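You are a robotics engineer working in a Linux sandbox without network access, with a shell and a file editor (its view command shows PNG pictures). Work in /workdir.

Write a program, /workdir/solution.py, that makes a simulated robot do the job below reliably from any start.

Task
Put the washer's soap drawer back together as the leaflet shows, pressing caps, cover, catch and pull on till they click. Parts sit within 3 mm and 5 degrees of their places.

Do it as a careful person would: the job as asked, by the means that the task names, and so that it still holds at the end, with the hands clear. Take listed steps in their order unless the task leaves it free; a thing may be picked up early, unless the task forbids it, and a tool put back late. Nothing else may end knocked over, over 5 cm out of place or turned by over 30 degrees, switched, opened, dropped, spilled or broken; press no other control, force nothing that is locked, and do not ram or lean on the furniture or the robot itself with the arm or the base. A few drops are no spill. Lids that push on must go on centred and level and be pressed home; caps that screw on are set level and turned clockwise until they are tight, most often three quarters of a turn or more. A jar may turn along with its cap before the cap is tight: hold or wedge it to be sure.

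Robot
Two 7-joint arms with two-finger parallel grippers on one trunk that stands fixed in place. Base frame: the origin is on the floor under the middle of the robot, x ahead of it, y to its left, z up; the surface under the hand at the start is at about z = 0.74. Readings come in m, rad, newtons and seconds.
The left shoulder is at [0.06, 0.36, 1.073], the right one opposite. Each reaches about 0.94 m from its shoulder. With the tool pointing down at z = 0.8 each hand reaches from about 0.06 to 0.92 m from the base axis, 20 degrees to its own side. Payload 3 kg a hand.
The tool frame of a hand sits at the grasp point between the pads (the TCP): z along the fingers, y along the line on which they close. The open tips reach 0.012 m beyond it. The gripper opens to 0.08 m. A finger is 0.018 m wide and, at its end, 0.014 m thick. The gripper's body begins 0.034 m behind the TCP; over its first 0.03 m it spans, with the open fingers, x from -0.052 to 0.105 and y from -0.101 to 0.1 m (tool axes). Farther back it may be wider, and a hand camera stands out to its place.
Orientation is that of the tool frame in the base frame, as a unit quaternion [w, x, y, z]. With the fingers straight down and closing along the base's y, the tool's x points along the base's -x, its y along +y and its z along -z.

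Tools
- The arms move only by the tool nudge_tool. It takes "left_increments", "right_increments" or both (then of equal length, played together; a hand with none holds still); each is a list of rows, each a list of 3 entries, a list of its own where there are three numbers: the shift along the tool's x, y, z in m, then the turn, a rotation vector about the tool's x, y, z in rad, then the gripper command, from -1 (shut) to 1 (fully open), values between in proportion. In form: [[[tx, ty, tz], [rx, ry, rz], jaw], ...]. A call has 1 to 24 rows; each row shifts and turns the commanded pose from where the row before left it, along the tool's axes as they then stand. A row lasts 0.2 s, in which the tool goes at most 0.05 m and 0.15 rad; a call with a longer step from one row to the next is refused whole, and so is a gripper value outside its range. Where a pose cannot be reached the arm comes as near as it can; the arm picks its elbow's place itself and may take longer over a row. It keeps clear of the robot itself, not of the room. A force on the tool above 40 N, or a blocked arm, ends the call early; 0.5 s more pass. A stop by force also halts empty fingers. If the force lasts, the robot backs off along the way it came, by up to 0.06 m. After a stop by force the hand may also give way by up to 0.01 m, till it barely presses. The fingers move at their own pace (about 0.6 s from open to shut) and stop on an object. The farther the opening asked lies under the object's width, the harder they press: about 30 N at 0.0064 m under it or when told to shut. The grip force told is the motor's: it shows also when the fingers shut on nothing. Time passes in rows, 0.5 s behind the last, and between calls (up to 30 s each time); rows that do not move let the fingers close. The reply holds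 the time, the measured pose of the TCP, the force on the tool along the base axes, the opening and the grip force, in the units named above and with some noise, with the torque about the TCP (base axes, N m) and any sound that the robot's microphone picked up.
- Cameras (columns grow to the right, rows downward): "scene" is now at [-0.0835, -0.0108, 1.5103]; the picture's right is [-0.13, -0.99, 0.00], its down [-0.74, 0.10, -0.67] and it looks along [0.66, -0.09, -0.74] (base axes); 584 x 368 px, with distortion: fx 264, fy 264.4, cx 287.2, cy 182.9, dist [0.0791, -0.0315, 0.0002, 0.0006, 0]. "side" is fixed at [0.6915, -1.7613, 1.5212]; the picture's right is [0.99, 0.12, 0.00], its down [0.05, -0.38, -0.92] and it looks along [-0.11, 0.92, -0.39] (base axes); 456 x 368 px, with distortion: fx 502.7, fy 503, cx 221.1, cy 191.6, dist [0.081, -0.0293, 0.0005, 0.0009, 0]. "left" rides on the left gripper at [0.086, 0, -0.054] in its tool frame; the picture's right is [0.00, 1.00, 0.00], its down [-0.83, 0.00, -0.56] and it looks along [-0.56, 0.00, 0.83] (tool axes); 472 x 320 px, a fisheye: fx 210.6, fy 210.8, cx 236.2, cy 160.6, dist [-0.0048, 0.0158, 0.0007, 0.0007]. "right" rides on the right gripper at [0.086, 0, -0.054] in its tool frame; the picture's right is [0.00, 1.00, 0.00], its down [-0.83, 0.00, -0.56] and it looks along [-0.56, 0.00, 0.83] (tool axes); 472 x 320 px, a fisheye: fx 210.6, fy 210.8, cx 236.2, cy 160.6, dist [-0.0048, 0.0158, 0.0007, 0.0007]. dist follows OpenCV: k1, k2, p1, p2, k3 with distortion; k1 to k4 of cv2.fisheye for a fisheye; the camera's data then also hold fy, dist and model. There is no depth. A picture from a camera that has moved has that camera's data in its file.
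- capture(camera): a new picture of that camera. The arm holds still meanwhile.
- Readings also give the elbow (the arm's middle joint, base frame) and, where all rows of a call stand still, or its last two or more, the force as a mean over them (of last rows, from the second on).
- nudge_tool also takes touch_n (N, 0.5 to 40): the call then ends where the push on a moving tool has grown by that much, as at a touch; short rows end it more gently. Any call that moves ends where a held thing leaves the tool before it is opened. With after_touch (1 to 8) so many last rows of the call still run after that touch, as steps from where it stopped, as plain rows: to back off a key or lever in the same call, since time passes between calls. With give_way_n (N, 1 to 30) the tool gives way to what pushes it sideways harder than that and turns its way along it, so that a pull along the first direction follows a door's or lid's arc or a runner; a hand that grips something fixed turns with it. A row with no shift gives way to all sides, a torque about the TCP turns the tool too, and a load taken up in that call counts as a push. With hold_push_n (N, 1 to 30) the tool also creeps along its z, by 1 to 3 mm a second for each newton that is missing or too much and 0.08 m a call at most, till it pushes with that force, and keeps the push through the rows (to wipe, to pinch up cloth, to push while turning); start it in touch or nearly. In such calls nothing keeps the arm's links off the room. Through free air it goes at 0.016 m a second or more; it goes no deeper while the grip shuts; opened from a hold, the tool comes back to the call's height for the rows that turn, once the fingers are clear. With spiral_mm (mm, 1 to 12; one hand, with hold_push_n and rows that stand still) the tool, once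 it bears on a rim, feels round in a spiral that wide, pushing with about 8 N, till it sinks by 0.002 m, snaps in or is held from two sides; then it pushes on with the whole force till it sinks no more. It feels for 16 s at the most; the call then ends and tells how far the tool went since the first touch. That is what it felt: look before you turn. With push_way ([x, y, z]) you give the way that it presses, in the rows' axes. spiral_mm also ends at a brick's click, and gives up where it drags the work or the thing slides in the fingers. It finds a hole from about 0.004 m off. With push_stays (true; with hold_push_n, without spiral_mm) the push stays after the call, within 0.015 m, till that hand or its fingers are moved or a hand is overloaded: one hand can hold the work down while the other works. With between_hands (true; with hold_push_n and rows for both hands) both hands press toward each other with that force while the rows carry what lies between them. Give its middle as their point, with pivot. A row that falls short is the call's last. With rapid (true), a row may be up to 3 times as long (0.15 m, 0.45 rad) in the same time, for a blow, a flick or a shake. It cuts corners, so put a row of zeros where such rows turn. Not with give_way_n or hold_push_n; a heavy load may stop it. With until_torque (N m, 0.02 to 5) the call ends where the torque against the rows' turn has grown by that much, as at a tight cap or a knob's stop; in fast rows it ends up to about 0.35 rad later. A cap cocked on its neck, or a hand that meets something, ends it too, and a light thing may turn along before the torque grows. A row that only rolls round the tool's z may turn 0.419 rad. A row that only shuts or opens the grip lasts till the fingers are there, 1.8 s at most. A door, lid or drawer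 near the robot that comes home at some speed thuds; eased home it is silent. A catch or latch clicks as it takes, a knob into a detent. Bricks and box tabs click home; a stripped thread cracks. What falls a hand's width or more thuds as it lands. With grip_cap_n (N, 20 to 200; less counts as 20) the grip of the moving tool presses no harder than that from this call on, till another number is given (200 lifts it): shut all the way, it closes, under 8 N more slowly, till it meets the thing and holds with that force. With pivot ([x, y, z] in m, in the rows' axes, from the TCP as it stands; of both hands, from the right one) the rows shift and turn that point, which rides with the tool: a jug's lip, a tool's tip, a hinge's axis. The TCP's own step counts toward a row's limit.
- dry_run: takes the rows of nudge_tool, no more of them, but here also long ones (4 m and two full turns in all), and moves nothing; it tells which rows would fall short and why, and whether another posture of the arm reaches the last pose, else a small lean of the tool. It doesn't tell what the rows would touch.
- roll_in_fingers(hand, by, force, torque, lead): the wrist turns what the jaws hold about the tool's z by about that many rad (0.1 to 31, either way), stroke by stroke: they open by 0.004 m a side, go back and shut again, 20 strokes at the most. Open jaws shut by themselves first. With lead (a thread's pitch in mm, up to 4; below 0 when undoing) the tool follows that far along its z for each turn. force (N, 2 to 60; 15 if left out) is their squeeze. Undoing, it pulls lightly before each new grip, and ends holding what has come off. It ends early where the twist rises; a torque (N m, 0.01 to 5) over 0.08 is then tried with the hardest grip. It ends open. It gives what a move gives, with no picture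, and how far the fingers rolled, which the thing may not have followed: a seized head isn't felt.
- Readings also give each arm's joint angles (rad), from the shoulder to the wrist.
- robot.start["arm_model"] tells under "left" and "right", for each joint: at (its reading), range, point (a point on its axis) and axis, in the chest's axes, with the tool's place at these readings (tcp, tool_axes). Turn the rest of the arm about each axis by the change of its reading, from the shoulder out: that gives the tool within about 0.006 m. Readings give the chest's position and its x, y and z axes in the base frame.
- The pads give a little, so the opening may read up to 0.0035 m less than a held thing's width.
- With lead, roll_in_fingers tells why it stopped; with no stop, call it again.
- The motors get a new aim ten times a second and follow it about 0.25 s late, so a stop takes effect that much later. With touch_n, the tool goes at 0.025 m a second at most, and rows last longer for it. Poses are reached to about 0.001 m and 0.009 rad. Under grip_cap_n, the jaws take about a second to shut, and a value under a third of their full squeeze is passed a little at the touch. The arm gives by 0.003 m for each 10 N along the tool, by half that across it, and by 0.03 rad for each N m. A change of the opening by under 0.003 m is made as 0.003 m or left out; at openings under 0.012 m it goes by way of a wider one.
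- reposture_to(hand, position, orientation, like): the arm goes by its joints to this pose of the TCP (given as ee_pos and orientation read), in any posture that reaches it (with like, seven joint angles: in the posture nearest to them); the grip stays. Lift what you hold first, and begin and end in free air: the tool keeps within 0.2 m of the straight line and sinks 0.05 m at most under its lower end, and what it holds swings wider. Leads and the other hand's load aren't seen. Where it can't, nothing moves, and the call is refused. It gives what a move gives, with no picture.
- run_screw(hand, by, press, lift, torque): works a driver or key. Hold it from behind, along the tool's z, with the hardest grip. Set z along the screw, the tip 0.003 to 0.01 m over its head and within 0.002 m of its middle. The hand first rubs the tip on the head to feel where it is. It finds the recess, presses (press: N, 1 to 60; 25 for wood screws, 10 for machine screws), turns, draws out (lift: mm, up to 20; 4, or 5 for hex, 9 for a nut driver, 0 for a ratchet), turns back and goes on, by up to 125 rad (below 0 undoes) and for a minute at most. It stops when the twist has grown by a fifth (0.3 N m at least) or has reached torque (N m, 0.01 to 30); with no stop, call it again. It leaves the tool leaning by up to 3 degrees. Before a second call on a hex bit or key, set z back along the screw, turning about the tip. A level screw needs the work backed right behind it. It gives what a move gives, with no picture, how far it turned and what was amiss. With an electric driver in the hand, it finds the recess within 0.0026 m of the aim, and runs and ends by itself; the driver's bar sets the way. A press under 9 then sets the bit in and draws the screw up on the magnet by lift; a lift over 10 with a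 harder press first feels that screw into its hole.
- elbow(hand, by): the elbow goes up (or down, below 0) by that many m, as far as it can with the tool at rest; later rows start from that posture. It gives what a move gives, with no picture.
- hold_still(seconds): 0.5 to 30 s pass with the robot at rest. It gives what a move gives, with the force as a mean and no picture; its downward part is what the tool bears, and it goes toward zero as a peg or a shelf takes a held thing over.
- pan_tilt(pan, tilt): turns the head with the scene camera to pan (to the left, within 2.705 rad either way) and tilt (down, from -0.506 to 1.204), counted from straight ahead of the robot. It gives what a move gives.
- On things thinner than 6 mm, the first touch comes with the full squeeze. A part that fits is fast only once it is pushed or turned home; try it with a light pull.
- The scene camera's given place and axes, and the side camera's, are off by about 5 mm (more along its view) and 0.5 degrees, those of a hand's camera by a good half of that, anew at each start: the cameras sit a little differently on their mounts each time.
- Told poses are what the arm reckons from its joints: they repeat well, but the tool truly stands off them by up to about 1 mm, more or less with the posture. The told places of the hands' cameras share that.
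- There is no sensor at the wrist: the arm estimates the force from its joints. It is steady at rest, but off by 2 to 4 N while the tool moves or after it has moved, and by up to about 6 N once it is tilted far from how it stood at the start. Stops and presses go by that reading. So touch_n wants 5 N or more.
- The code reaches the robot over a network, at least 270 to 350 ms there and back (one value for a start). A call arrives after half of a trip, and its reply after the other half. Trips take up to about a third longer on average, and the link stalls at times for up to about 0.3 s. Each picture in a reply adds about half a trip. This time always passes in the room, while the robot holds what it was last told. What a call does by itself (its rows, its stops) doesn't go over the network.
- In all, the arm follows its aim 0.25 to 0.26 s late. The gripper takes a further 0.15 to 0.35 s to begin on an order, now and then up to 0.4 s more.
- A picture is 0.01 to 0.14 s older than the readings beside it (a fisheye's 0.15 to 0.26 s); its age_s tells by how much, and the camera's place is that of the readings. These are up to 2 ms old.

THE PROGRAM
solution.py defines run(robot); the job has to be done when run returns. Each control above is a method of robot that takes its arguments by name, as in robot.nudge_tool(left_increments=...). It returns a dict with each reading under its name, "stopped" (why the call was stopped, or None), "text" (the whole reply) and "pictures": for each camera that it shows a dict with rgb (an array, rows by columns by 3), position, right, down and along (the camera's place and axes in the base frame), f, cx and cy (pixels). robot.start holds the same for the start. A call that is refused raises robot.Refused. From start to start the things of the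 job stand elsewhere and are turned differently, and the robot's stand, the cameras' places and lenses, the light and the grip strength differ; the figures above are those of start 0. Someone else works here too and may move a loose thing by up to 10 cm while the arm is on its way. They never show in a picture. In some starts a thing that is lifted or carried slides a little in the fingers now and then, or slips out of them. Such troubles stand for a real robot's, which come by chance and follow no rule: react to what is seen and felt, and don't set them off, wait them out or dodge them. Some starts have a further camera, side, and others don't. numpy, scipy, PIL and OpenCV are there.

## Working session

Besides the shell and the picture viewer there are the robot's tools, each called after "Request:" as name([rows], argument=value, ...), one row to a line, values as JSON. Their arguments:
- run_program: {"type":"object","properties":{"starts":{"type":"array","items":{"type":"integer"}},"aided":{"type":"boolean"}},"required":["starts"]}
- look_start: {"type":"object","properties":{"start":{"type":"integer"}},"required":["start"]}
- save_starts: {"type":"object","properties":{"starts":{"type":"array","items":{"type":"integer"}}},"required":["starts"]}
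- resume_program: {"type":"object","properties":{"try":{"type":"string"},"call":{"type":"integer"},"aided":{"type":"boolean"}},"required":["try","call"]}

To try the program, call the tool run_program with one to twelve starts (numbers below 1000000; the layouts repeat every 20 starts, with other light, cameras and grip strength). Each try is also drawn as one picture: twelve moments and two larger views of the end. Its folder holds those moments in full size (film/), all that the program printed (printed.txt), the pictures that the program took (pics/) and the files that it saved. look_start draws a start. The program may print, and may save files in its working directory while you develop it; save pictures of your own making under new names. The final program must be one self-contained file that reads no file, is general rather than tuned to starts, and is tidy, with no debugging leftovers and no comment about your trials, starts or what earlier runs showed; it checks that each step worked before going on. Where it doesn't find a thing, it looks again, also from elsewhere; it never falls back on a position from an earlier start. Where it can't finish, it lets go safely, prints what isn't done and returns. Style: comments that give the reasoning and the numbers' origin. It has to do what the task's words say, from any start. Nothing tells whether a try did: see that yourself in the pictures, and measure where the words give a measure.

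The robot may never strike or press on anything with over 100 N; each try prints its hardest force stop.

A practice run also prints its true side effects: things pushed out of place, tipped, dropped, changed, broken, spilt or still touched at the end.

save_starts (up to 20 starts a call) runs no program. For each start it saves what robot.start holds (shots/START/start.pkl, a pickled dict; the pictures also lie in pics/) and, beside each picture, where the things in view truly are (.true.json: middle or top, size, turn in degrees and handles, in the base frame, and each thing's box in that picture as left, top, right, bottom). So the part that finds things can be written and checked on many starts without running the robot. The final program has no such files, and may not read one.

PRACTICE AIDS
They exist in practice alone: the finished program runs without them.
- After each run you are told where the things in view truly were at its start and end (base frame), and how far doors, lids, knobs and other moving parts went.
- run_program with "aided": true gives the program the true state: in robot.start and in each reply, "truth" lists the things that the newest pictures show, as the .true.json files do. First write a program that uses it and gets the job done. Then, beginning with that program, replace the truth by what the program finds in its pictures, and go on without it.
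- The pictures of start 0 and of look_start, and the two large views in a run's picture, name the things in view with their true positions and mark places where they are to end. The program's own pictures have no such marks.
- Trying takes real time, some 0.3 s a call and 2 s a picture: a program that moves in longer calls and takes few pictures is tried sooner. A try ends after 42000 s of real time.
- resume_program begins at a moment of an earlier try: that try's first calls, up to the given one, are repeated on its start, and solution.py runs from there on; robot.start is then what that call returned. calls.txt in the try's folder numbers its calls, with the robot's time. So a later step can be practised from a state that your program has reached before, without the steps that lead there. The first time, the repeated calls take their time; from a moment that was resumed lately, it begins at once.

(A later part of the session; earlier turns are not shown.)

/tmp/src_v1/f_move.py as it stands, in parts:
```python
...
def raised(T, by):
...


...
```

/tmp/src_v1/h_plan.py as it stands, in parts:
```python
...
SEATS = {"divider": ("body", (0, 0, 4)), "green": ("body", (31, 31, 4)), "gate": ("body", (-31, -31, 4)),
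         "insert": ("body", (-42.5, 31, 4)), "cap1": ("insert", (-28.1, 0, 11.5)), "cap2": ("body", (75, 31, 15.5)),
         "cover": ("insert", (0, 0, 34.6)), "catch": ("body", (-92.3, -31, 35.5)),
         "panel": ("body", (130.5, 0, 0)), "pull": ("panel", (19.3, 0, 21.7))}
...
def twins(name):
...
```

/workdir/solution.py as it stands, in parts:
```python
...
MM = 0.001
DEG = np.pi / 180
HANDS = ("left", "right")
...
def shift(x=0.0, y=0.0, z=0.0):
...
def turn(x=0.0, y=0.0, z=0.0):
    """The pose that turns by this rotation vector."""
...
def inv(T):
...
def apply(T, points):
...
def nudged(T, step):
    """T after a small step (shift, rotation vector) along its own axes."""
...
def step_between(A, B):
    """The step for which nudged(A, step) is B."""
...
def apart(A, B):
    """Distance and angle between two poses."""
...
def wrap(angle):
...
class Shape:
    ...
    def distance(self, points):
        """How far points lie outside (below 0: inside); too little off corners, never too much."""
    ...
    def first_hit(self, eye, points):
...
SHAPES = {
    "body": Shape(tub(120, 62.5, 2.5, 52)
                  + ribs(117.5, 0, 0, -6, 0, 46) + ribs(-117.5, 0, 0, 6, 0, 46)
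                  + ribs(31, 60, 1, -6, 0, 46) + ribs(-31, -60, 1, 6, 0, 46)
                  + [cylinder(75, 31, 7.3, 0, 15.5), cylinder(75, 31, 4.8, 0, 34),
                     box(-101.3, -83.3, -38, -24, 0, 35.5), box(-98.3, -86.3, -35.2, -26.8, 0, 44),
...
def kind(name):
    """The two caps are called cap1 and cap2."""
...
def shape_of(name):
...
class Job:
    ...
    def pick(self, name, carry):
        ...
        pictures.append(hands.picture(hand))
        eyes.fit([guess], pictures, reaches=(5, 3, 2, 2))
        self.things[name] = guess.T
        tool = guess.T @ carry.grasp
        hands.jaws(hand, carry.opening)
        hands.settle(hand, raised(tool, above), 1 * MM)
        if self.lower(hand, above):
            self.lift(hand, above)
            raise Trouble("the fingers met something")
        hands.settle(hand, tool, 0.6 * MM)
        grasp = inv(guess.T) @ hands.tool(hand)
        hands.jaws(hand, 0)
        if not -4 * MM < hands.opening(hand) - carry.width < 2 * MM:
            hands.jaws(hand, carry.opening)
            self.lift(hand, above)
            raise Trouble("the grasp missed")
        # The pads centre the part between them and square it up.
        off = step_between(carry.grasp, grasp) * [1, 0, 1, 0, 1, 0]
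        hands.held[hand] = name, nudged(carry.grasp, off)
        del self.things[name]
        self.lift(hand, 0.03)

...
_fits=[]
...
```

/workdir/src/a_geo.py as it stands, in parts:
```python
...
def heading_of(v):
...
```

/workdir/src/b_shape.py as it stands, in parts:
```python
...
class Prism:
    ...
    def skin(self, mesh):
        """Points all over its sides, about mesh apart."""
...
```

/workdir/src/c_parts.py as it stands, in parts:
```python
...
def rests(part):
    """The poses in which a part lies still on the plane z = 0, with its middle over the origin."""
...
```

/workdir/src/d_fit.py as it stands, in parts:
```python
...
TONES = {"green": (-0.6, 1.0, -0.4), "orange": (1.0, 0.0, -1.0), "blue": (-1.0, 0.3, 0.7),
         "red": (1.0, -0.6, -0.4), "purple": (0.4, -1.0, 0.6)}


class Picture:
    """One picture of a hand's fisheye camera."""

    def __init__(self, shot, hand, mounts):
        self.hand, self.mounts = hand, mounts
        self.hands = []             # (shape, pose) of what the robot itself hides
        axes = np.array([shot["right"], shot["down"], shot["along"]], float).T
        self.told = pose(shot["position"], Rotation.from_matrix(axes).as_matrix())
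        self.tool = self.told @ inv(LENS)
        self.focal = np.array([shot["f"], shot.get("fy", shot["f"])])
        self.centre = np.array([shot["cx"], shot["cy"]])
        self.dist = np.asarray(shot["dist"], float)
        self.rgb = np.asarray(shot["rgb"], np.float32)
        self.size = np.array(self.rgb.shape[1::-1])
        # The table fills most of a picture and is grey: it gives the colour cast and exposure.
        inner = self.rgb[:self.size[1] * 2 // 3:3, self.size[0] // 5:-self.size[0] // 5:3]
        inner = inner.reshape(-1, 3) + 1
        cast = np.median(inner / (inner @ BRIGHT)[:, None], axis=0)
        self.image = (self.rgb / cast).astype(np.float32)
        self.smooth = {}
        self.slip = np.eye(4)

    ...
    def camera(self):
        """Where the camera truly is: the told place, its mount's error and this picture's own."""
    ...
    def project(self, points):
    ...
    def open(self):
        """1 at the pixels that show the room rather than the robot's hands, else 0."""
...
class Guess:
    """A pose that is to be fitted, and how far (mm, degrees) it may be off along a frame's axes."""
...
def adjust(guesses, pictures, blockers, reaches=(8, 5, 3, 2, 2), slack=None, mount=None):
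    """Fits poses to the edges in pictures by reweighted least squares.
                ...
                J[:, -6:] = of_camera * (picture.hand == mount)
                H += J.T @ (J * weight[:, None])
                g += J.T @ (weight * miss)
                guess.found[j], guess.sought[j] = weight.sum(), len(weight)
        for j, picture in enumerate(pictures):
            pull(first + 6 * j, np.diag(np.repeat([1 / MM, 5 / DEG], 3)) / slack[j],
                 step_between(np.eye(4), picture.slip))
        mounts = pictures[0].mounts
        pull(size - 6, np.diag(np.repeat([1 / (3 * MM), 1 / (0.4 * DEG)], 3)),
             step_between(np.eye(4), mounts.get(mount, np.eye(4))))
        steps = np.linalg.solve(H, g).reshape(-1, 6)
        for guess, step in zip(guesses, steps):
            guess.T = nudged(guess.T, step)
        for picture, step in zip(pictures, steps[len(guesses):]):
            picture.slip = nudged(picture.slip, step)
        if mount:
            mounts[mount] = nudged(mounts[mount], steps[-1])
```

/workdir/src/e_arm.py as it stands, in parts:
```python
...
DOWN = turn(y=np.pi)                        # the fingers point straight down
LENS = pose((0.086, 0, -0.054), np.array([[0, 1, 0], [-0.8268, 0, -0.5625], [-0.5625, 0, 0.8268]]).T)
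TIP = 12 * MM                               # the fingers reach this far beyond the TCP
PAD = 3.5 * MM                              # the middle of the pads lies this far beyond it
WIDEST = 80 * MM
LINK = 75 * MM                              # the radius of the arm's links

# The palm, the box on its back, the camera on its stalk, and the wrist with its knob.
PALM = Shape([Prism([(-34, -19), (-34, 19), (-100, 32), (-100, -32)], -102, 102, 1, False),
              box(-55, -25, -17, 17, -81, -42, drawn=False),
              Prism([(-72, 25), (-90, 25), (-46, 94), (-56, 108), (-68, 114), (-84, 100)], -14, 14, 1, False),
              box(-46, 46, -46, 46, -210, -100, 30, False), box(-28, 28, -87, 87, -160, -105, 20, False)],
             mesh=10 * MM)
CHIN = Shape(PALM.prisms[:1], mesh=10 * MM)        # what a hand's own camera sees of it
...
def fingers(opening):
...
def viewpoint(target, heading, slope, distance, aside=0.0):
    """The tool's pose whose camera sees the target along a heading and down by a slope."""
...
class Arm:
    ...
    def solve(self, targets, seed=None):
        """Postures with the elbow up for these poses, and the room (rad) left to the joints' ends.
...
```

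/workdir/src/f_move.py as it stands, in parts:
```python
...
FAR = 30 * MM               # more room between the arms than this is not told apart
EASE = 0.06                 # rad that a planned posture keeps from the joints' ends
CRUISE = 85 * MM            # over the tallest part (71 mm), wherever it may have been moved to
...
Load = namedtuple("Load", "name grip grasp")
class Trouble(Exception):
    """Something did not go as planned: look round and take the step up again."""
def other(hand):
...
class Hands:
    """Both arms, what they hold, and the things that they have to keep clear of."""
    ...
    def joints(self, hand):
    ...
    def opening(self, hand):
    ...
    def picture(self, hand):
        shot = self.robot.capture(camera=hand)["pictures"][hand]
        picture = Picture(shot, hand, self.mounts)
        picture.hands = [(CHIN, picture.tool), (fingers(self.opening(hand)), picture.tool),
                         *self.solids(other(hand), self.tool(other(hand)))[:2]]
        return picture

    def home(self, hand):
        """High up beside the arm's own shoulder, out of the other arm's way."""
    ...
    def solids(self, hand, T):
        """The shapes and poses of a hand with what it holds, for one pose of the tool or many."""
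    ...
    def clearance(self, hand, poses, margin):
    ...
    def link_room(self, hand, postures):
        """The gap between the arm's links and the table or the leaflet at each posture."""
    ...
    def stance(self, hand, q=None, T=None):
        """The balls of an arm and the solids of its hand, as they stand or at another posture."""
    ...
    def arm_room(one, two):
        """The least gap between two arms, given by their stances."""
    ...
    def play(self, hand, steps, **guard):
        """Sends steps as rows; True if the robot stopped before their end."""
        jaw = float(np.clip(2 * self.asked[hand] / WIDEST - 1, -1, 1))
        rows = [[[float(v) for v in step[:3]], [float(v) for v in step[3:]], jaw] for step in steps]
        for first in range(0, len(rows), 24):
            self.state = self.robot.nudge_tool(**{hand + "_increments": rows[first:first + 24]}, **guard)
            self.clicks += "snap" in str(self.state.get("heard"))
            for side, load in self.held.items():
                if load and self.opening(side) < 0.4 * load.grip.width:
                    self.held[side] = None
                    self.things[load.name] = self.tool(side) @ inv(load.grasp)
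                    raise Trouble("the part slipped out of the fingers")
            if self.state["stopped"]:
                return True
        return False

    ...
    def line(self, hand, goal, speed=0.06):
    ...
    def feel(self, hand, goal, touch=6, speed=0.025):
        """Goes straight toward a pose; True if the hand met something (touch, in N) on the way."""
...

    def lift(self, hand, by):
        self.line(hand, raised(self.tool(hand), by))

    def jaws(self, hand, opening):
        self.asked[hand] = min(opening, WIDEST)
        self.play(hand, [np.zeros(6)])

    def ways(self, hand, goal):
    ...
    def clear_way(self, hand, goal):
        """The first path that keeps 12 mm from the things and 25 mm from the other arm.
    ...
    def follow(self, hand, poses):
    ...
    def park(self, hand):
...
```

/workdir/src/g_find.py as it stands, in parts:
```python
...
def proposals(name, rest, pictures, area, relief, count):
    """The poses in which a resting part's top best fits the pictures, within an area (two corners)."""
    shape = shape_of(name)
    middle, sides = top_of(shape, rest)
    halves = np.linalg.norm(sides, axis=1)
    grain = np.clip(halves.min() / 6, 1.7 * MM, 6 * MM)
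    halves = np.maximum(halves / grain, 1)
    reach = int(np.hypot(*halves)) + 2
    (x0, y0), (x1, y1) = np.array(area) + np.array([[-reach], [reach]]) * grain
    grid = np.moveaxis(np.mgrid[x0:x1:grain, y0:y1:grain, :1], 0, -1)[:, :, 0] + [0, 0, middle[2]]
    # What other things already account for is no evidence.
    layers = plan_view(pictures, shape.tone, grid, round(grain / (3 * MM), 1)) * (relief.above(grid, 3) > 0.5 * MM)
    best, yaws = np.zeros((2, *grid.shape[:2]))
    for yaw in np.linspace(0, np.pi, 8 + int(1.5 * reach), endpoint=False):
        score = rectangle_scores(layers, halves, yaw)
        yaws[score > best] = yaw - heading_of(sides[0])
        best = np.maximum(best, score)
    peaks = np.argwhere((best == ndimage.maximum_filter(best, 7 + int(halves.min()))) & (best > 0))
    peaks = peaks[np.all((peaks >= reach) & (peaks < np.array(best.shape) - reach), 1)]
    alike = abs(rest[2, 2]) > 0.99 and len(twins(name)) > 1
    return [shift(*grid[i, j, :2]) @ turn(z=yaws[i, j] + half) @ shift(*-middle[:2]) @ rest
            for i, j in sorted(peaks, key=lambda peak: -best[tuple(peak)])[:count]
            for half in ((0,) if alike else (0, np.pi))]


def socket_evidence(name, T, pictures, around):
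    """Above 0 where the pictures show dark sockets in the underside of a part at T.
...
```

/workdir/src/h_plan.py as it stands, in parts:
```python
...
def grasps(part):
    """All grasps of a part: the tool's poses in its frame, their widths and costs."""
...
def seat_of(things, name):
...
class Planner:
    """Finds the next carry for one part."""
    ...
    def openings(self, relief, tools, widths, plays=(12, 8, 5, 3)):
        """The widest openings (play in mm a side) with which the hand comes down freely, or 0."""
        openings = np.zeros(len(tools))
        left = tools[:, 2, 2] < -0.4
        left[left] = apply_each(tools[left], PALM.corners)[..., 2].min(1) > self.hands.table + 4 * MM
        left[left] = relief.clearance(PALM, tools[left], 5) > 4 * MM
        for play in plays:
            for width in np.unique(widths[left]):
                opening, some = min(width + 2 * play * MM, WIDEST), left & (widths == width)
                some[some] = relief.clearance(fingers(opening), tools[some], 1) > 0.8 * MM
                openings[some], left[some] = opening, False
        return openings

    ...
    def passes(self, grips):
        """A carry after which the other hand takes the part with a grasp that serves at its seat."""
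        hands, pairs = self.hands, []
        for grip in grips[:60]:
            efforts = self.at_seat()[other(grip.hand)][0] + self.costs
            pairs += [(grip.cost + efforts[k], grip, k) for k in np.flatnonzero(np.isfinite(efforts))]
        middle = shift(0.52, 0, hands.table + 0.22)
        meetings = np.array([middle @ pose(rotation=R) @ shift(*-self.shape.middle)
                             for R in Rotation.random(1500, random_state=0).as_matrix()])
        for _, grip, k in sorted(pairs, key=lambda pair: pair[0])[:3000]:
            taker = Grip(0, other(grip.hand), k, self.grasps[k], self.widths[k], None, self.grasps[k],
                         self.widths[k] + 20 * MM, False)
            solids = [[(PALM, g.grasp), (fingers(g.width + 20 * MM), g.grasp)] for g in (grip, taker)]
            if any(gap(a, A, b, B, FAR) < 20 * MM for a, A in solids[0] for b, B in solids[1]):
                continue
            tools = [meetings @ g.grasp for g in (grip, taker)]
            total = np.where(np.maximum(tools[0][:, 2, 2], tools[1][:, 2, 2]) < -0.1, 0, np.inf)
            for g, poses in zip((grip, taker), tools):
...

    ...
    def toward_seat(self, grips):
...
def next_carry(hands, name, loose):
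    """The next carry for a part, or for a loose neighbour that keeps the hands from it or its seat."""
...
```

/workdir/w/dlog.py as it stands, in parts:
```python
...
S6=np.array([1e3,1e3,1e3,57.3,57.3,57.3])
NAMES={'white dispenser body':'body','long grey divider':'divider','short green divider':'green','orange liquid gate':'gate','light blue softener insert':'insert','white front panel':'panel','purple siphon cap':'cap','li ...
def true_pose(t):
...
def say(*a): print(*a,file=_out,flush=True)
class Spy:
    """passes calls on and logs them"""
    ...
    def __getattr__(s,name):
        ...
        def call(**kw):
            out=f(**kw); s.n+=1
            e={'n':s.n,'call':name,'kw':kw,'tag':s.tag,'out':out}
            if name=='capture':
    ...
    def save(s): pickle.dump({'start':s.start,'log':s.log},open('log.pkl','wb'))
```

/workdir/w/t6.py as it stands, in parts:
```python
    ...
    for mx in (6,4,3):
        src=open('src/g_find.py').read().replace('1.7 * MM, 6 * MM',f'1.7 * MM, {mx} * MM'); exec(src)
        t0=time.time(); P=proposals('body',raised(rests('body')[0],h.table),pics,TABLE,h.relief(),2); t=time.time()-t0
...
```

```bash
cd /workdir && python3 - <<'EOF'
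import re
def sub(f,a,b):
    s=open(f).read(); assert s.count(a)==1,(f,a,s.count(a)); open(f,'w').write(s.replace(a,b))
sub('src/g_find.py','1.7 * MM, 6 * MM','1.7 * MM, 4 * MM')
sub('src/d_fit.py','''np.diag(np.repeat([1 / (3 * MM), 1 / (0.4 * DEG)], 3)),''','''np.diag(1 / MOUNT),''')
sub('src/d_fit.py','''class Picture:''','''# How far a hand's camera may sit off its told place, by the robot's description (most along its view).
MOUNT = np.array([3 * MM, 3 * MM, 5 * MM, 0.4 * DEG, 0.4 * DEG, 0.4 * DEG])


class Picture:''')
sub('src/d_fit.py','''"purple": (0.4, -1.0, 0.6)}


#''','''"purple": (0.4, -1.0, 0.6)}
#''')
sub('src/e_arm.py','''WIDEST = 80 * MM
''','''WIDEST = 80 * MM
NARROWEST = 13 * MM                         # to less than this the jaws open by way of a wider gap
''')
sub('src/h_plan.py','''opening, some = min(width + 2 * play * MM, WIDEST), left''','''opening, some = np.clip(width + 2 * play * MM, NARROWEST, WIDEST), left''')
sub('src/h_plan.py','''self.widths[k], None, self.grasps[k],''','''self.widths[k], np.eye(4), self.grasps[k],''')
sub('src/f_move.py','''        picture.hands = [(CHIN, picture.tool), (fingers(self.opening(hand)), picture.tool),
                         *self.solids(other(hand), self.tool(other(hand)))[:2]]
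''','''        picture.hands = [(CHIN, picture.tool), (fingers(self.opening(hand)), picture.tool),
                         *self.solids(other(hand), self.tool(other(hand)))[:2]]
        picture.loads = {load.name: self.tool(side) @ inv(load.grasp) for side, load in self.held.items() if load}
''')
sub('src/d_fit.py','''        self.hands = []             # (shape, pose) of what the robot itself hides
''','''        self.hands = []             # (shape, pose) of what the robot itself hides
        self.loads = {}             # poses of the parts that it holds
''')
sub('src/f_move.py','''                    self.things[load.name] = self.tool(side) @ inv(load.grasp)
''','')
sub('src/f_move.py','''    def lift(self, hand, by):
        self.line(hand, raised(self.tool(hand), by))

    def jaws(self, hand, opening):
        self.asked[hand] = min(opening, WIDEST)
        self.play(hand, [np.zeros(6)])
''','''    def sink(self, hand, goal, entry, beyond=0.0, touch=6, speed=0.025):
        """Goes down through a pose till it is beyond it or meets something; gives the height left.

        Friction in the joints leaves the hand up to 1 mm off after a change of direction. So it is
        aimed anew at the upright line through the goal, down to the height entry.
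        """
        for height in (*np.linspace(self.tool(hand)[2, 3] - goal[2, 3], entry, 3)[1:], -beyond):
            if self.feel(hand, raised(goal, height), touch, speed):
                break
        return self.tool(hand)[2, 3] - goal[2, 3]

    def lift(self, hand, by):
        self.line(hand, raised(self.tool(hand), by))

    def jaws(self, hand, opening):
        self.asked[hand] = min(opening, WIDEST)
        self.play(hand, [np.zeros(6)])

    def rise(self, hand):
        """Takes the hand straight up into free air; there an empty one opens, to clear the view."""
        lacking = CRUISE - self.height(hand, self.tool(hand))
        if lacking > 10 * MM:
            self.lift(hand, lacking)
        if not self.held[hand] and self.asked[hand] < WIDEST:
            self.jaws(hand, WIDEST)
''')
EOF
cat > src/i_look.py <<'EOF'


# ----------------------------------------------------------------------------
# Looking: where the things are, and how a part lies in the fingers.
# ----------------------------------------------------------------------------

# How far a pose may be off: along x, y and z in mm, then round them in degrees.
FLAT = (15, 15, 1.5, 0.2, 0.2, 10)
LOOSE = (15, 15, 4, 3, 3, 10)
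KNOWN = (3, 3, 0.6, 0.6, 0.6, 3)
IN_HAND = (4, 0.5, 4, 0.7, 6, 0.7)          # between the pads a part slides and swings, no more

TABLE = ((0.25, -0.8), (1.15, 0.8))         # the part of the table that is searched
MOVED = 0.12                                # how far someone may have moved a thing, and a bit
SEEN, SURE = 0.35, 0.55                     # the support that a pose needs, and that ends a search

# Large things come first, so that they account for their edges before the small ones are sought.
SEARCH_ORDER = ("leaflet", "body", "rack", "panel", "insert", "cover", "green", "gate", "catch",
                "cap1", "cap2", "divider", "pull")

# From where the cameras survey the table, 0.3 m over it: the views overlap by more than half.
OUTLOOKS = {"left": ((0.42, 0.44), (0.65, 0.44), (0.65, 0.15), (0.42, 0.15)),
            "right": ((0.42, -0.48), (0.65, -0.48), (0.65, -0.16), (0.42, -0.16))}

Sighting = namedtuple("Sighting", "merit T")


def best_of(sightings):
    return max(sightings, key=lambda sighting: sighting.merit, default=Sighting(0, None))


class Eyes:
    """Keeps the poses of the things up to date."""

    def __init__(self, hands):
        self.hands, self.things = hands, hands.things
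        self.fitted = {}                    # poses in the body's frame of the parts that are in it
        self.facing = None                  # which way the body points, once that is certain
        self.surveys = 0

    def with_parts(self, name, T):
        return {name: T, **{part: T @ place for part, place in self.fitted.items() if name == "body"}}

    def note(self, name, T):
        self.things.update(self.with_parts(name, T))

    # -- reading pictures ------------------------------------------------------

    def fit(self, guesses, pictures, **how):
        things, names = dict(self.things), [guess.name for guess in guesses]
        for guess in guesses:
            things.update(self.with_parts(guess.name, guess.T))
        adjust(guesses, pictures, [[(shape_of(name), T) for name, T in {**things, **p.loads}.items()
                                    if name not in names] + p.hands for p in pictures], **how)

    def judge(self, name, T, pictures, spread=FLAT):
        """Fits a thing, starting at T, to the four nearest pictures."""
        middle = apply(T, shape_of(name).middle)
        near = sorted((p for p in pictures if p.inside(p.project(middle))),
                      key=lambda p: np.linalg.norm(p.camera[:3, 3] - middle))[:4]
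        if not near:
            return Sighting(0, T)
        guess = Guess(name, T, spread)
        self.fit([guess], near, reaches=(10, 7, 5, 3, 2, 2), slack=[0.6] * len(near))
        around = [(shape_of(n), B) for n, B in self.things.items() if n != name]
        return Sighting(guess.support + socket_evidence(name, guess.T, near, around), guess.T)

    def polish(self, name, sighting, pictures, spread=FLAT):
        """Fits again from 7 mm to each side, since an edge is easily taken for its neighbour."""
        starts = [shift(*sighting.T[:3, :3] @ way) @ sighting.T for way in 7 * MM * np.r_[np.eye(3), -np.eye(3)]
                  if abs(sighting.T[2, :3] @ way) < 5 * MM]
        return best_of([sighting] + [self.judge(name, T, pictures, spread) for T in starts])

    def search(self, name, pictures, area, count, enough):
        """Tries the ways in which a thing may lie on the table or stand in the rack, the usual first."""
        relief = self.hands.relief(**dict.fromkeys(self.with_parts(name, np.eye(4))))
        racked = [shift(z=SHAPES["rack"].hi[2])] if name in ("green", "gate") else []
        best = Sighting(0, None)
        for rest in racked + rests(kind(name)):
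            tries = proposals(name, raised(rest, self.hands.table), pictures, area, relief, count)
            if name == "body" and self.facing is not None:
                tries = [T for T in tries if T[:3, 0] @ self.facing > 0]
            best = best_of([best] + [self.judge(name, T, pictures) for T in tries])
            if best.merit > enough:
                break
        return best if best.T is None else self.polish(name, best, pictures)

    def recognise(self, names, pictures):
        """Finds these things in the pictures: where they were last, or else anywhere on the table."""
        lost = []
        for name in names:
            sighting = best_of(self.judge(name, T, pictures, spread) for spread in (FLAT, LOOSE)[:1 + (name in SEATS)]
                               for T in [self.things.get(name)] if T is not None)
            if sighting.merit > SEEN + 0.1:
                self.note(name, sighting.T)
            else:
                lost.append(name)
                self.things.pop(name, None)
        for name in lost:
            sighting = self.search(name, pictures, TABLE, 4, SURE)
            if sighting.merit > SEEN:
                self.note(name, sighting.T)

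    def locate(self, name, pictures, enough=np.inf):
        """Finds a thing in close pictures, where it is thought to be or as far off as it may be moved.

        A part is taken to lie aslant only where that fits clearly better.
        """
        T = self.things[name]
        spread = LOOSE if name in SEATS else FLAT
        best = self.judge(name, T, pictures, spread)
        if best.merit < enough:
            middle = apply(T, shape_of(name).middle)[:2]
            flat = self.search(name, pictures, (middle - MOVED, middle + MOVED), 2, np.inf)
            if flat.T is not None:
                best = best_of([best, self.judge(name, flat.T, pictures, spread)])
                best = flat if flat.merit > best.merit - 0.04 else best
        if best.merit < SEEN:
            raise Trouble(f"the {kind(name)} is not where it was")
        self.note(name, best.T)

    def in_fingers(self, hand, pictures):
        """Finds how a part lies in the fingers; it may have slid or swung since it was taken."""
        load, tool, guesses = self.hands.held[hand], self.hands.tool(hand), []
        slides = [(0, 0, 0), (0, 6, 0), (6, 0, 0), (-6, 0, 0), (0, 12, 0)]
        for x, z, swing in slides + [(0, z, swing) for swing in (8, -8, 16, -16, 28, -28) for z in (0, 7)]:
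            T = tool @ shift(x * MM, 0, PAD + z * MM) @ turn(y=swing * DEG) @ shift(z=-PAD) @ inv(load.grasp)
            guesses.append(Guess(load.name, T, IN_HAND, tool))
            self.fit(guesses[-1:], pictures, reaches=(10, 7, 5, 3, 2, 2), slack=[0.2, 2][:len(pictures)])
            if guesses[-1].support > SURE and len(guesses) >= len(slides):
                break
        best = max(guesses, key=lambda guess: guess.support)
        self.hands.held[hand] = load._replace(grasp=inv(best.T) @ tool)
        return best.support

    # -- going to look ---------------------------------------------------------

    def views(self, hand, name, T, dislike, slopes, distance, screens, asides=(0,)):
        """Free poses from which a hand's camera sees a thing, as (cost, pose, posture), the best first.

        dislike gives the cost of each heading. The lens is wide, so the thing may lie aside.
        """
        hands, shape = self.hands, shape_of(name)
        target, points = apply(T, shape.middle), apply(T, shape.skin[::max(1, len(shape.skin) // 50)])
        options = np.array([(heading, slope * DEG, far, aside * DEG) for heading in np.arange(-180, 180, 15) * DEG
                            for slope in slopes for far in distance + np.array([0, 0.05, 0.1]) for aside in asides])
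        tools = np.array([viewpoint(target, *option) for option in options])
        postures, rooms = hands.arms[hand].solve(tools)
        costs = (dislike(options[:, 0]) + np.abs(options[:, 1] - slopes[0] * DEG) + 8 * options[:, 2]
                 + 0.6 * np.abs(options[:, 3]) + 0.1 * np.abs(postures[:, 6] - hands.joints(hand)[6])
                 + 2 * np.maximum(0, 0.3 - rooms))
        good = np.flatnonzero((rooms > EASE) & (hands.link_room(hand, postures) > 25 * MM)
                              & (hands.clearance(hand, tools, 12) > 15 * MM))
        good = [i for i in good if hands.height(hand, tools[i]) > CRUISE - 10 * MM]
        for i in good:
            eye = (tools[i] @ LENS)[:3, 3]
            hidden = [solid.first_hit(apply(inv(B), eye), apply(inv(B), points)) < 0.99 for solid, B in screens]
            costs[i] += 3 * np.any(hidden, 0).mean()
        return [(costs[i], tools[i], postures[i]) for i in sorted(good, key=lambda i: costs[i])]

    def look(self, name, dislike, slopes, distance, sides=HANDS):
        """A picture of a thing, by the free hand that has the better view of it."""
        hands, T = self.hands, self.things[name]
        screens = [(shape_of(n), B) for n, B in self.things.items() if n != name]
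        options = []
        for hand in sides:
            fetching = 0.5 * (apart(hands.tool(hand), hands.home(hand))[0] < 0.02) + 5 * bool(hands.held[hand])
            options += [(cost + fetching, hand, tool) for cost, tool, _ in
                        self.views(hand, name, T, dislike, slopes, distance, screens)[:5]]
        for _, hand, tool in sorted(options, key=lambda option: option[0]):
            hands.park(other(hand))
            poses = hands.clear_way(hand, tool)
            if poses:
                hands.follow(hand, poses)
                return hands.picture(hand)
        raise Trouble(f"no view of the {kind(name)}")

    def watch(self, hand, name, T, dislike):
        """Brings a hand's camera to look at what the other hand holds; gives its way there, or None."""
        hands = self.hands
        others = hands.stance(other(hand))
        screens = [(shape_of(n), B) for n, B in self.things.items()] + others[1][:2]
        free = (tool for _, tool, q in self.views(hand, name, T, dislike, (30, 40, 22), 0.2, screens, (0, 30, -30))
                if hands.arm_room(hands.stance(hand, q, tool), others) >= FAR)
        for tool in islice(free, 25):
            poses = hands.clear_way(hand, tool)
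            if poses:
                hands.follow(hand, poses)
                return poses
        return None

    def inspect(self, name):
        """Finds a part exactly, from two sides. One view is along its z, to tell a cap's ends apart."""
        T = self.things[name]
        along = heading_of(T[:3, 2] if abs(T[2, 2]) < 0.7 else T[:3, 0])
        pictures = [self.look(name, lambda heading: 4 * np.sin(heading - along - quarter) ** 2, (50, 65),
                              0.15 + 0.3 * shape_of(name).size) for quarter in (0, np.pi / 2)]
        place = inv(self.things["body"]) @ T
        inside = SHAPES["body"].distance(apply(place, shape_of(name).middle)[None])[0] < 30 * MM
        if inside:          # the body is light and may have slid, taking the part along
            self.locate("body", pictures, SURE)
            self.things[name] = self.things["body"] @ place
        self.locate(name, pictures, SURE if inside else np.inf)

    def calibrate(self):
        """Finds how the cameras sit on the hands: from three sides, the body must be in one place."""
        hands = self.hands
        for hand in HANDS:
            out = heading_of(self.things["body"][:3, 3] - hands.arms[hand].shoulder)
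            pictures = [self.look("body", lambda heading: np.abs(wrap(heading - out - side * DEG)), slopes, 0.2, [hand])
                        for side, slopes in ((-80, (60, 45)), (0, (85, 70, 55)), (80, (60, 45)))]
            self.locate("body", pictures, SURE)
            fits = []
            for half in (0, np.pi):         # only its stubs and its rail tell the body's ends apart
                hands.mounts[hand] = np.eye(4)
                body = Guess("body", self.things["body"] @ turn(z=half), (15, 15, 2, 0.1, 0.1, 10))
                self.fit([body], pictures, reaches=(10, 8, 8, 5, 5, 3, 3, 2, 2), mount=hand)
                fits.append((body, hands.mounts[hand]))
            body, hands.mounts[hand] = max(fits, key=lambda fit: fit[0].support)
            if np.min(body.found / (body.sought + 1)) < SURE:
                raise Trouble("the body moved while the cameras were being set")
            self.note("body", body.T)
        hands.table, self.facing = body.T[2, 3], body.T[:3, 0]

    def survey(self):
        """Looks the whole table over, each time from other places, and finds all that is loose."""
        hands, pictures = self.hands, []
        aside = (0, 1, -1)[self.surveys % 3]
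        self.surveys += 1
        for hand in HANDS:
            hands.rise(hand)
        for hand in HANDS:
            hands.park(other(hand))
            for x, y in OUTLOOKS[hand]:
                view = viewpoint(np.array([x, y - 0.08 * aside, hands.table + 0.3]), 25 * DEG * aside, 65 * DEG, 0)
                poses = hands.clear_way(hand, view)
                if poses:
                    hands.follow(hand, poses)
                    pictures.append(hands.picture(hand))
        self.recognise(SEARCH_ORDER[:2], pictures)
        if "body" not in self.things:
            raise Trouble("the body is nowhere to be seen")
        if self.facing is None:
            self.calibrate()
        taken = [*self.fitted, *(load.name for load in hands.held.values() if load)]
        self.recognise([name for name in SEARCH_ORDER[2:] if name not in taken], pictures)
EOF
cat > src/j_job.py <<'EOF'


# ----------------------------------------------------------------------------
# The job.
# ----------------------------------------------------------------------------

HOVER = 62 * MM             # a part's foot waits 10 mm over the body's rim, where both cameras see it
PRESS = 25                  # N: the hardest push fit; with the stop's delay it stays under the 40 N limit
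ROUNDS = 14                 # carries, looks and fresh starts that one part may take


class Job:
    def __init__(self, robot):
        self.robot, self.hands = robot, Hands(robot)
        self.eyes, self.things = Eyes(self.hands), self.hands.things
        self.unsure = True                  # whether the table has to be surveyed before going on
        self.clicked, self.presses = False, 0

    # -- taking and letting go -------------------------------------------------

    def close_on(self, hand, name, grip, grasp):
        """Shuts the fingers; False, with them open again, if they do not hold the part's width."""
        hands = self.hands
        hands.jaws(hand, 0)
        if -min(4.5 * MM, grip.width / 2) < hands.opening(hand) - grip.width < 2.5 * MM:      # the pads give 3.5 mm
            # The pads centre the part between them and square it up.
            hands.held[hand] = Load(name, grip, nudged(grip.grasp, step_between(grip.grasp, grasp) * [1, 0, 1, 0, 1, 0]))
            return True
        hands.jaws(hand, grip.opening)
        return False

    def pick(self, name, grip):
        hands, hand = self.hands, grip.hand
        tool = grip.start @ grip.approach
        tips = apply(tool, fingers(WIDEST).corners)[:, 2].min()
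        above = apply(grip.start, shape_of(name).corners)[:, 2].max() + 15 * MM - tips
        hands.travel(hand, raised(tool, max(above, hands.table + CRUISE - tips)))
        hands.jaws(hand, grip.opening)
        if hands.feel(hand, raised(tool, above)):
            raise Trouble("the fingers met something")
        part = Guess(name, grip.start, KNOWN)
        self.eyes.fit([part], [hands.picture(hand)], reaches=(6, 4, 3, 2, 2))
        if part.found.sum() < SEEN * (part.sought.sum() - 20):
            raise Trouble(f"the {kind(name)} has been moved")
        tool = part.T @ grip.approach
        hands.line(hand, raised(tool, above))
        # Something as flat as a plate is taken with the fingertips just clear of the table, by feel.
        grazing = hands.height(hand, tool) < 2.5 * MM
        left = hands.sink(hand, tool, 8 * MM, 3 * MM * grazing)
        if left > 3 * MM:
            raise Trouble("the fingers met something")
        if grazing:
            hands.lift(hand, 0.5 * MM)
        if not self.close_on(hand, name, grip, grip.grasp if grip.askew else inv(part.T) @ hands.tool(hand)):
            raise Trouble("the grasp missed")
        del self.things[name]
        hands.lift(hand, 0.03)

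    def release(self, hand, T):
        hands, load = self.hands, self.hands.held[hand]
        hands.held[hand], self.things[load.name] = None, T
        hands.jaws(hand, max(load.grip.width + 6 * MM, NARROWEST))
        hands.rise(hand)

    def put_down(self, carry):
        hands, hand = self.hands, carry.grip.hand
        tool = carry.end @ carry.grip.grasp
        hands.travel(hand, raised(tool, CRUISE))
        if hands.sink(hand, tool, 8 * MM, 6 * MM, touch=5) > 20 * MM:
            raise Trouble("the place is taken")
        self.release(hand, carry.end)

    def hand_over(self, carry):
        hands, giver, taker = self.hands, carry.grip.hand, carry.taker.hand

        def meeting(back):
            return hands.tool(giver) @ inv(hands.held[giver].grasp) @ carry.taker.grasp @ shift(z=-back)

        hands.travel(giver, carry.end @ carry.grip.grasp)
        hands.jaws(taker, carry.taker.opening)
        hands.follow(taker, hands.clear_way(taker, meeting(0.1)))
        leaving = taker
        try:
            hands.line(taker, meeting(0.045))
            pictures = [hands.picture(hand) for hand in (giver, taker)]
            self.eyes.in_fingers(giver, pictures)
            part = Guess(carry.name, hands.tool(giver) @ inv(hands.held[giver].grasp), (2, 2, 2, 1, 1, 1))
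            self.eyes.fit([part], pictures, reaches=(5, 3, 2, 2), slack=[2, 0.2])
            tool = part.T @ carry.taker.grasp
            hands.line(taker, tool @ shift(z=-0.035))
            if hands.feel(taker, tool) or not self.close_on(taker, carry.name, carry.taker, carry.taker.grasp):
                raise Trouble("the other hand missed the part")
            leaving, hands.held[giver] = giver, None
            hands.jaws(giver, carry.grip.width + 20 * MM)
        finally:
            hands.line(leaving, hands.tool(leaving) @ shift(z=-0.1))
        hands.rise(giver)
        hands.park(giver)

    # -- fitting ---------------------------------------------------------------

    def align(self, carry):
        """Holds a part over its seat, going by two cameras that see both it and the body.

        Gives the part's pose at the seat.
        """
        hands, eyes, name, hand = self.hands, self.eyes, carry.name, carry.grip.hand
        base = SEATS[name].base
        place = inv(self.things[base]) @ carry.end

        def waiting():
            end = self.things[base] @ place
            return raised(end, hands.table + HOVER - end[2, 3])

        hands.travel(hand, raised(waiting() @ hands.held[hand].grasp, 30 * MM))
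        picture = hands.picture(hand)
        eyes.in_fingers(hand, [picture])
        eyes.locate("body", [picture], SURE)
        hands.travel(hand, raised(waiting() @ hands.held[hand].grasp, 25 * MM))
        hands.line(hand, waiting() @ hands.held[hand].grasp)
        # The hand's own camera shows least well what lies along its view: the other looks across it.
        across = heading_of(hands.tool(hand)[:3, 1])
        way = eyes.watch(other(hand), name, waiting(), lambda heading: 2 * np.sin(heading - across) ** 2)
        for _ in range(3):
            pictures = [hands.picture(h) for h in (hand, other(hand))[:1 + bool(way)]]
            eyes.in_fingers(hand, pictures)
            tool = hands.tool(hand)
            part = Guess(name, tool @ inv(hands.held[hand].grasp), IN_HAND, tool)
            guesses = [part, Guess("body", self.things["body"], FLAT)]
            guesses += [Guess(base, self.things[base], (1.5, 1.5, 1, 0.3, 0.3, 1))] * (base != "body")
            eyes.fit(guesses, pictures, reaches=(5, 3, 2, 2), slack=(0.2, 2))
            eyes.note("body", guesses[1].T)
            self.things[base] = guesses[-1].T
            hands.held[hand] = hands.held[hand]._replace(grasp=inv(part.T) @ tool)
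            if np.abs(apply(part.T, part.shape.corners) - apply(waiting(), part.shape.corners)).max() < 2 * MM:
                break
            hands.line(hand, waiting() @ hands.held[hand].grasp)
        if way:
            hands.follow(other(hand), way[::-1])
        if min(guess.support for guess in guesses[:2]) < SEEN:
            raise Trouble("the part or the body is not where it should be")
        return self.things[base] @ place

    def insert(self, carry):
        """Lowers a part into its seat. Where it stands on an edge, it feels round for the way in."""
        hands, name, hand = self.hands, carry.name, carry.grip.hand
        end, clicks = self.align(carry), hands.clicks
        tool, travel = end @ hands.held[hand].grasp, SEATS[name].travel * MM
        if name == "pull":
            hands.sink(hand, tool, 2 * MM, speed=0.015)
            return self.release(hand, seat_of(self.things, name))
        left = hands.sink(hand, tool, travel + 2 * MM, 4 * MM, touch=7, speed=0.015)
        for radius, heading in [(r, h * DEG) for r in (1.2 * MM, 2.4 * MM) for h in (0, 180, 90, 270, 45, 225, 135, 315)]:
            if left < max(0.6 * travel, 5 * MM) or hands.clicks > clicks:
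                break
            aim = shift(*(end @ turn(z=heading))[:3, 0] * radius) @ tool
            hands.lift(hand, 4 * MM)
            hands.line(hand, raised(aim, left + 4 * MM))
            left = hands.sink(hand, aim, left + 1 * MM, 4 * MM, touch=7, speed=0.015)
        else:
            raise Trouble("the part does not go in")
        if kind(name) in CLICKING and hands.clicks == clicks:
            hands.feel(hand, raised(hands.tool(hand), -left - 12 * MM), PRESS, 0.01)
        self.clicked = hands.clicks > clicks
        self.release(hand, end)

    def press(self, name):
        """Presses a part home with the tips of the shut fingers."""
        hands, T = self.hands, self.things[name]
        # On the pull the fingers keep 3 mm farther from the panel's face.
        spot = apply(T, (0, 0, shape_of(name).hi[2] + TIP))
        spot += 3 * MM * self.things["panel"][:3, 0] if name == "pull" else 0
        tools = np.array([shift(*spot) @ turn(z=heading_of(T[:3, 0]) + yaw * DEG) @ DOWN for yaw in range(0, 360, 30)])
        relief, planner = hands.relief(**{name: None}), Planner(hands, name)
        room = np.minimum(relief.clearance(fingers(0), tools, 2), relief.clearance(PALM, tools, 5))
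        efforts = np.array([planner.efforts(hand, tools, room > 3 * MM) for hand in HANDS])
        if not np.isfinite(efforts).any():
            raise Trouble("no room to press")
        side, i = np.unravel_index(np.argmin(efforts), efforts.shape)
        hand, clicks = HANDS[side], hands.clicks
        hands.travel(hand, raised(tools[i], CRUISE - hands.height(hand, tools[i])))
        hands.jaws(hand, 0)
        hands.sink(hand, tools[i], 5 * MM, 4 * MM)
        hands.feel(hand, raised(hands.tool(hand), -20 * MM), PRESS + 2 * self.presses if kind(name) in CLICKING else 12, 0.01)
        hands.rise(hand)
        self.clicked |= hands.clicks > clicks
        self.presses += 1

    def off_seat(self, name):
        """How far a part is from its seat: sideways, upward and by its turn."""
        T, seat = self.things[name], seat_of(self.things, name)
        off = apply(inv(seat) @ T, shape_of(name).middle) - shape_of(name).middle
        tilt = np.arccos(np.clip(T[:3, 2] @ seat[:3, 2], -1, 1))
        return np.hypot(*off[:2]), off[2], tilt if kind(name) == "cap" else min(apart(seat @ S, T)[1] for S in twins(name))

    def advance(self, name):
        """Does the next thing that a part needs; True once it is seen to sit in its place."""
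        hands, eyes = self.hands, self.eyes
        load = next((load for load in hands.held.values() if load), None)
        if load:
            planner = Planner(hands, load.name)
            carry = (load.name == name and planner.toward_seat([load.grip])) or planner.aside([load.grip])
            if not carry:
                raise Trouble("nowhere to put the part")
        else:
            self.things.setdefault(name, seat_of(self.things, name))        # it may have slipped right in
            eyes.inspect(name)
            aside, up, angle = self.off_seat(name)
            if aside < 3 * MM and up < 12 * MM and angle < 10 * DEG:
                clicking = kind(name) in CLICKING
                if self.clicked or (up < 2 * MM and angle < 5 * DEG and self.presses >= 2 * clicking):
                    eyes.fitted[name] = inv(self.things["body"]) @ self.things[name]
                    return True
                if self.presses < 3:
                    self.press(name)
                    return False
            carry = next_carry(hands, name, [n for n in SEATS if n in self.things and n not in eyes.fitted])
            self.clicked, self.presses = False, 0
            self.pick(carry.name, carry.grip)
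        {"seat": self.insert, "table": self.put_down, "pass": self.hand_over}[carry.goal](carry)
        return False

    def fit_part(self, name):
        self.clicked, self.presses = False, 0
        for _ in range(ROUNDS):
            try:
                if self.unsure:
                    self.eyes.survey()
                    self.unsure = False
                if self.advance(name):
                    return True
            except (Trouble, self.robot.Refused) as trouble:
                self.unsure, self.trouble = True, trouble
        return False

    def finish(self):
        """Lays down what is still held and takes the hands away."""
        hands = self.hands
        for hand in HANDS:
            try:
                load = hands.held[hand]
                carry = load and Planner(hands, load.name).aside([load.grip])
                if carry:
                    self.put_down(carry)
                hands.rise(hand)
                hands.park(hand)
            except (Trouble, self.robot.Refused) as trouble:
                print(f"The {hand} hand could not be put away: {trouble}.")


def run(robot):
    job = Job(robot)
    for step, name in enumerate(SEATS):
        if not job.fit_part(name):
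            print(f"Not fitted: {', '.join(list(SEATS)[step:])}.")
            break
    job.finish()
EOF
cat > w/dtrace.py <<'EOF'
T0=time.time(); _fits=[]; _J=[None]
def _wrap(cls,name,after=None,before=None):
    f=getattr(cls,name)
    def g(self,*a,**k):
        if before: before(self,*a,**k)
        r=f(self,*a,**k)
        if after: after(self,r,*a,**k)
        return r
    setattr(cls,name,g)
def _n(): return _J[0].robot.n
def _truth(name,T):
    """error against the newest truth, where there is one"""
    Us=[true_pose(t) for t in _J[0].robot.truth if NAMES.get(t['name'])==kind(name)]
    if not Us: return ''
    m=shape_of(name).middle; d=min((apply(T,m)-apply(U,m) for U in Us),key=np.linalg.norm)
    return f'err {np.round(d*1e3,1)}'
def _after_fit(self,r,guesses,pictures,**how):
    import sys
    who=sys._getframe(2).f_code.co_name
    if who in('judge','in_fingers'): return
    for g in guesses:
        say(f'  [{_n()}] {who} fit',g.name,'moved',np.round(step_between(g.prior,g.T)*S6,1),'sup',g.found/(g.sought+1e-9),g.sought.astype(int),_truth(g.name,g.T))
    _keep([(g.name,g.T) for g in guesses],pictures)
def _keep(items,pictures):
    h=_J[0].hands
    _fits.append(dict(n=_n(),items=items,pics=[(p.n,p.hand,p.camera.copy()) for p in pictures],things=dict(h.things),mounts=dict(h.mounts),table=h.table))
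_wrap(Eyes,'fit',_after_fit)
def _after_pic(self,r,hand): r.n=self.robot.n
_wrap(Hands,'picture',_after_pic)
_best={}
def _after_judge(self,r,name,T,pictures,spread=None): _best.setdefault(name,[]).append(r)
_wrap(Eyes,'judge',_after_judge)
def _merits(name):
    L=_best.pop(name,[]); T=_J[0].things.get(name)
    if T is None: return 'LOST %.2f'%max([s.merit for s in L]+[0])
    near=lambda s:apart(s.T@shift(*shape_of(name).middle),T@shift(*shape_of(name).middle))[0]<0.005 and s.T[:3,2]@T[:3,2]>0.95 and (len(twins(name))>1 or s.T[:3,0]@T[:3,0]>0.9)
    return '%.2f/%.2f'%(max([s.merit for s in L if near(s)]+[0]),max([s.merit for s in L if not near(s)]+[0]))
def _after_rec(self,r,names,pictures):
    say(f'[{_n()}] survey',' '.join(f'{n}:{_merits(n)}' for n in names))
_wrap(Eyes,'recognise',_after_rec)
def _before_loc(self,name,pictures,enough=0): _best.pop(name,None); self._was=self.things[name]; _keep([(name,self._was)],pictures)
def _after_loc(self,r,name,pictures,enough=0):
    T=self.things[name]; m=shape_of(name).middle; _fits.pop(); _keep([(name,T)],pictures)
    say(f'  [{_n()}] locate {name} {_merits(name)} moved {np.linalg.norm(apply(T,m)-apply(self._was,m))*1e3:.1f} up {T[2,:3]}',_truth(name,T))
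_wrap(Eyes,'locate',_after_loc,_before_loc)
def _after_inf(self,r,hand,pictures):
    l=self.hands.held[hand]; T=self.hands.tool(hand)@inv(l.grasp); _keep([(l.name,T)],pictures)
    say(f'  [{_n()}] in fingers {r:.2f} off nominal',np.round(step_between(l.grasp,l.grip.grasp)*S6,1),_truth(l.name,T))
_wrap(Eyes,'in_fingers',_after_inf)
def _after_cal(self,r): say('  mounts',*[np.round(step_between(np.eye(4),m)*S6,2) for m in self.hands.mounts.values()],'table %.4f'%self.hands.table)
_wrap(Eyes,'calibrate',_after_cal)
def _after_watch(self,r,hand,name,T,d):
    if not r: say('  NO OBSERVER')
_wrap(Eyes,'watch',_after_watch)
def _after_sink(self,r,hand,goal,entry,beyond=0,**k):
    say(f'  [{_n()}] sink left {r*1e3:.1f} xy',np.round((self.tool(hand)-goal)[:2,3]*1e3,1),'stop' if self.state['stopped'] else '')
_wrap(Hands,'sink',_after_sink)
def _after_close(self,r,hand,name,grip,grasp): say(f'  [{_n()}] close {r} {self.hands.opening(hand)*1e3:.1f} of {grip.width*1e3:.1f}')
_wrap(Job,'close_on',_after_close)
def _after_off(self,r,name): say(f'  [{_n()}] off seat {r[0]*1e3:.1f} up {r[1]*1e3:.1f} {r[2]/DEG:.1f}° clicked {self.clicked} presses {self.presses}')
_wrap(Job,'off_seat',_after_off)
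def _say_carry(self,c):
    lean=lambda T:round(np.arcsin(np.clip(T[2,0],-1,1))/DEG); g=c.grip
    say(f'[{_n()}] CARRY {c.name} {g.hand} pitch {lean(g.start@g.approach)}>{lean(c.end@g.grasp)} {c.goal} askew {g.askew} width {g.width*1e3:.0f} open {g.opening*1e3:.0f} t={time.time()-T0:.0f}')
for _m in('insert','put_down','hand_over'): _wrap(Job,_m,before=_say_carry)
_wrap(Job,'press',before=lambda self,name:say(f'[{_n()}] PRESS {name}'))
_wrap(Job,'pick',before=lambda self,name,g:say(f'[{_n()}] pick {name}'))
_wrap(Job,'fit_part',lambda self,r,name:say(f'[{_n()}] {"DONE" if r else "FAILED"} {name} t={time.time()-T0:.0f}'))
def _trouble(self,msg):
    import sys
    f=sys._getframe(1); L=[]
    while f and len(L)<7:
        if f.f_code.co_name!='g': L.append(f.f_code.co_name)
        f=f.f_back
    say(f'[{_n()}] TROUBLE {msg} in','<'.join(L[:4])); Exception.__init__(self,msg)
Trouble.__init__=_trouble
_states=[]
def _before_adv(self,name):
    h,e=self.hands,self.eyes
    _states.append(dict(n=_n(),name=name,things=dict(h.things),held={k:v and (v.name,tuple(v.grip),v.grasp) for k,v in h.held.items()},asked=dict(h.asked),table=h.table,mounts=dict(h.mounts),fitted=dict(e.fitted),facing=e.facing,clicked=self.clicked,presses=self.presses))
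_wrap(Job,'advance',before=_before_adv)
_init=Job.__init__
def _job_init(self,robot):
    _init(self,robot); _J[0]=self
Job.__init__=_job_init
_run=run
def run(robot):
    spy=Spy(robot)
    try: _run(spy)
    except Exception: say(traceback.format_exc()); print('CRASH')
    say('end',spy.n,round(time.time()-T0))
    spy.log.append({'fits':_fits,'states':_states}); spy.save()
EOF
python3 - <<'EOF'
s=open('/workdir/w/dlog.py').read()
s=s.replace("            out=f(**kw); s.n+=1\n","            try: out=f(**kw)\n            except s.Refused as e: say(f'  [{s.n}] REFUSED',name,str(e)[:200]); raise\n            s.n+=1\n")
open('/workdir/w/dlog.py','w').write(s)
EOF
python3 w/build.py dlog dtrace; python3 -m pyflakes solution.py 2>&1 | head
```

```text
1930 lines
python3.13: No module named pyflakes
```

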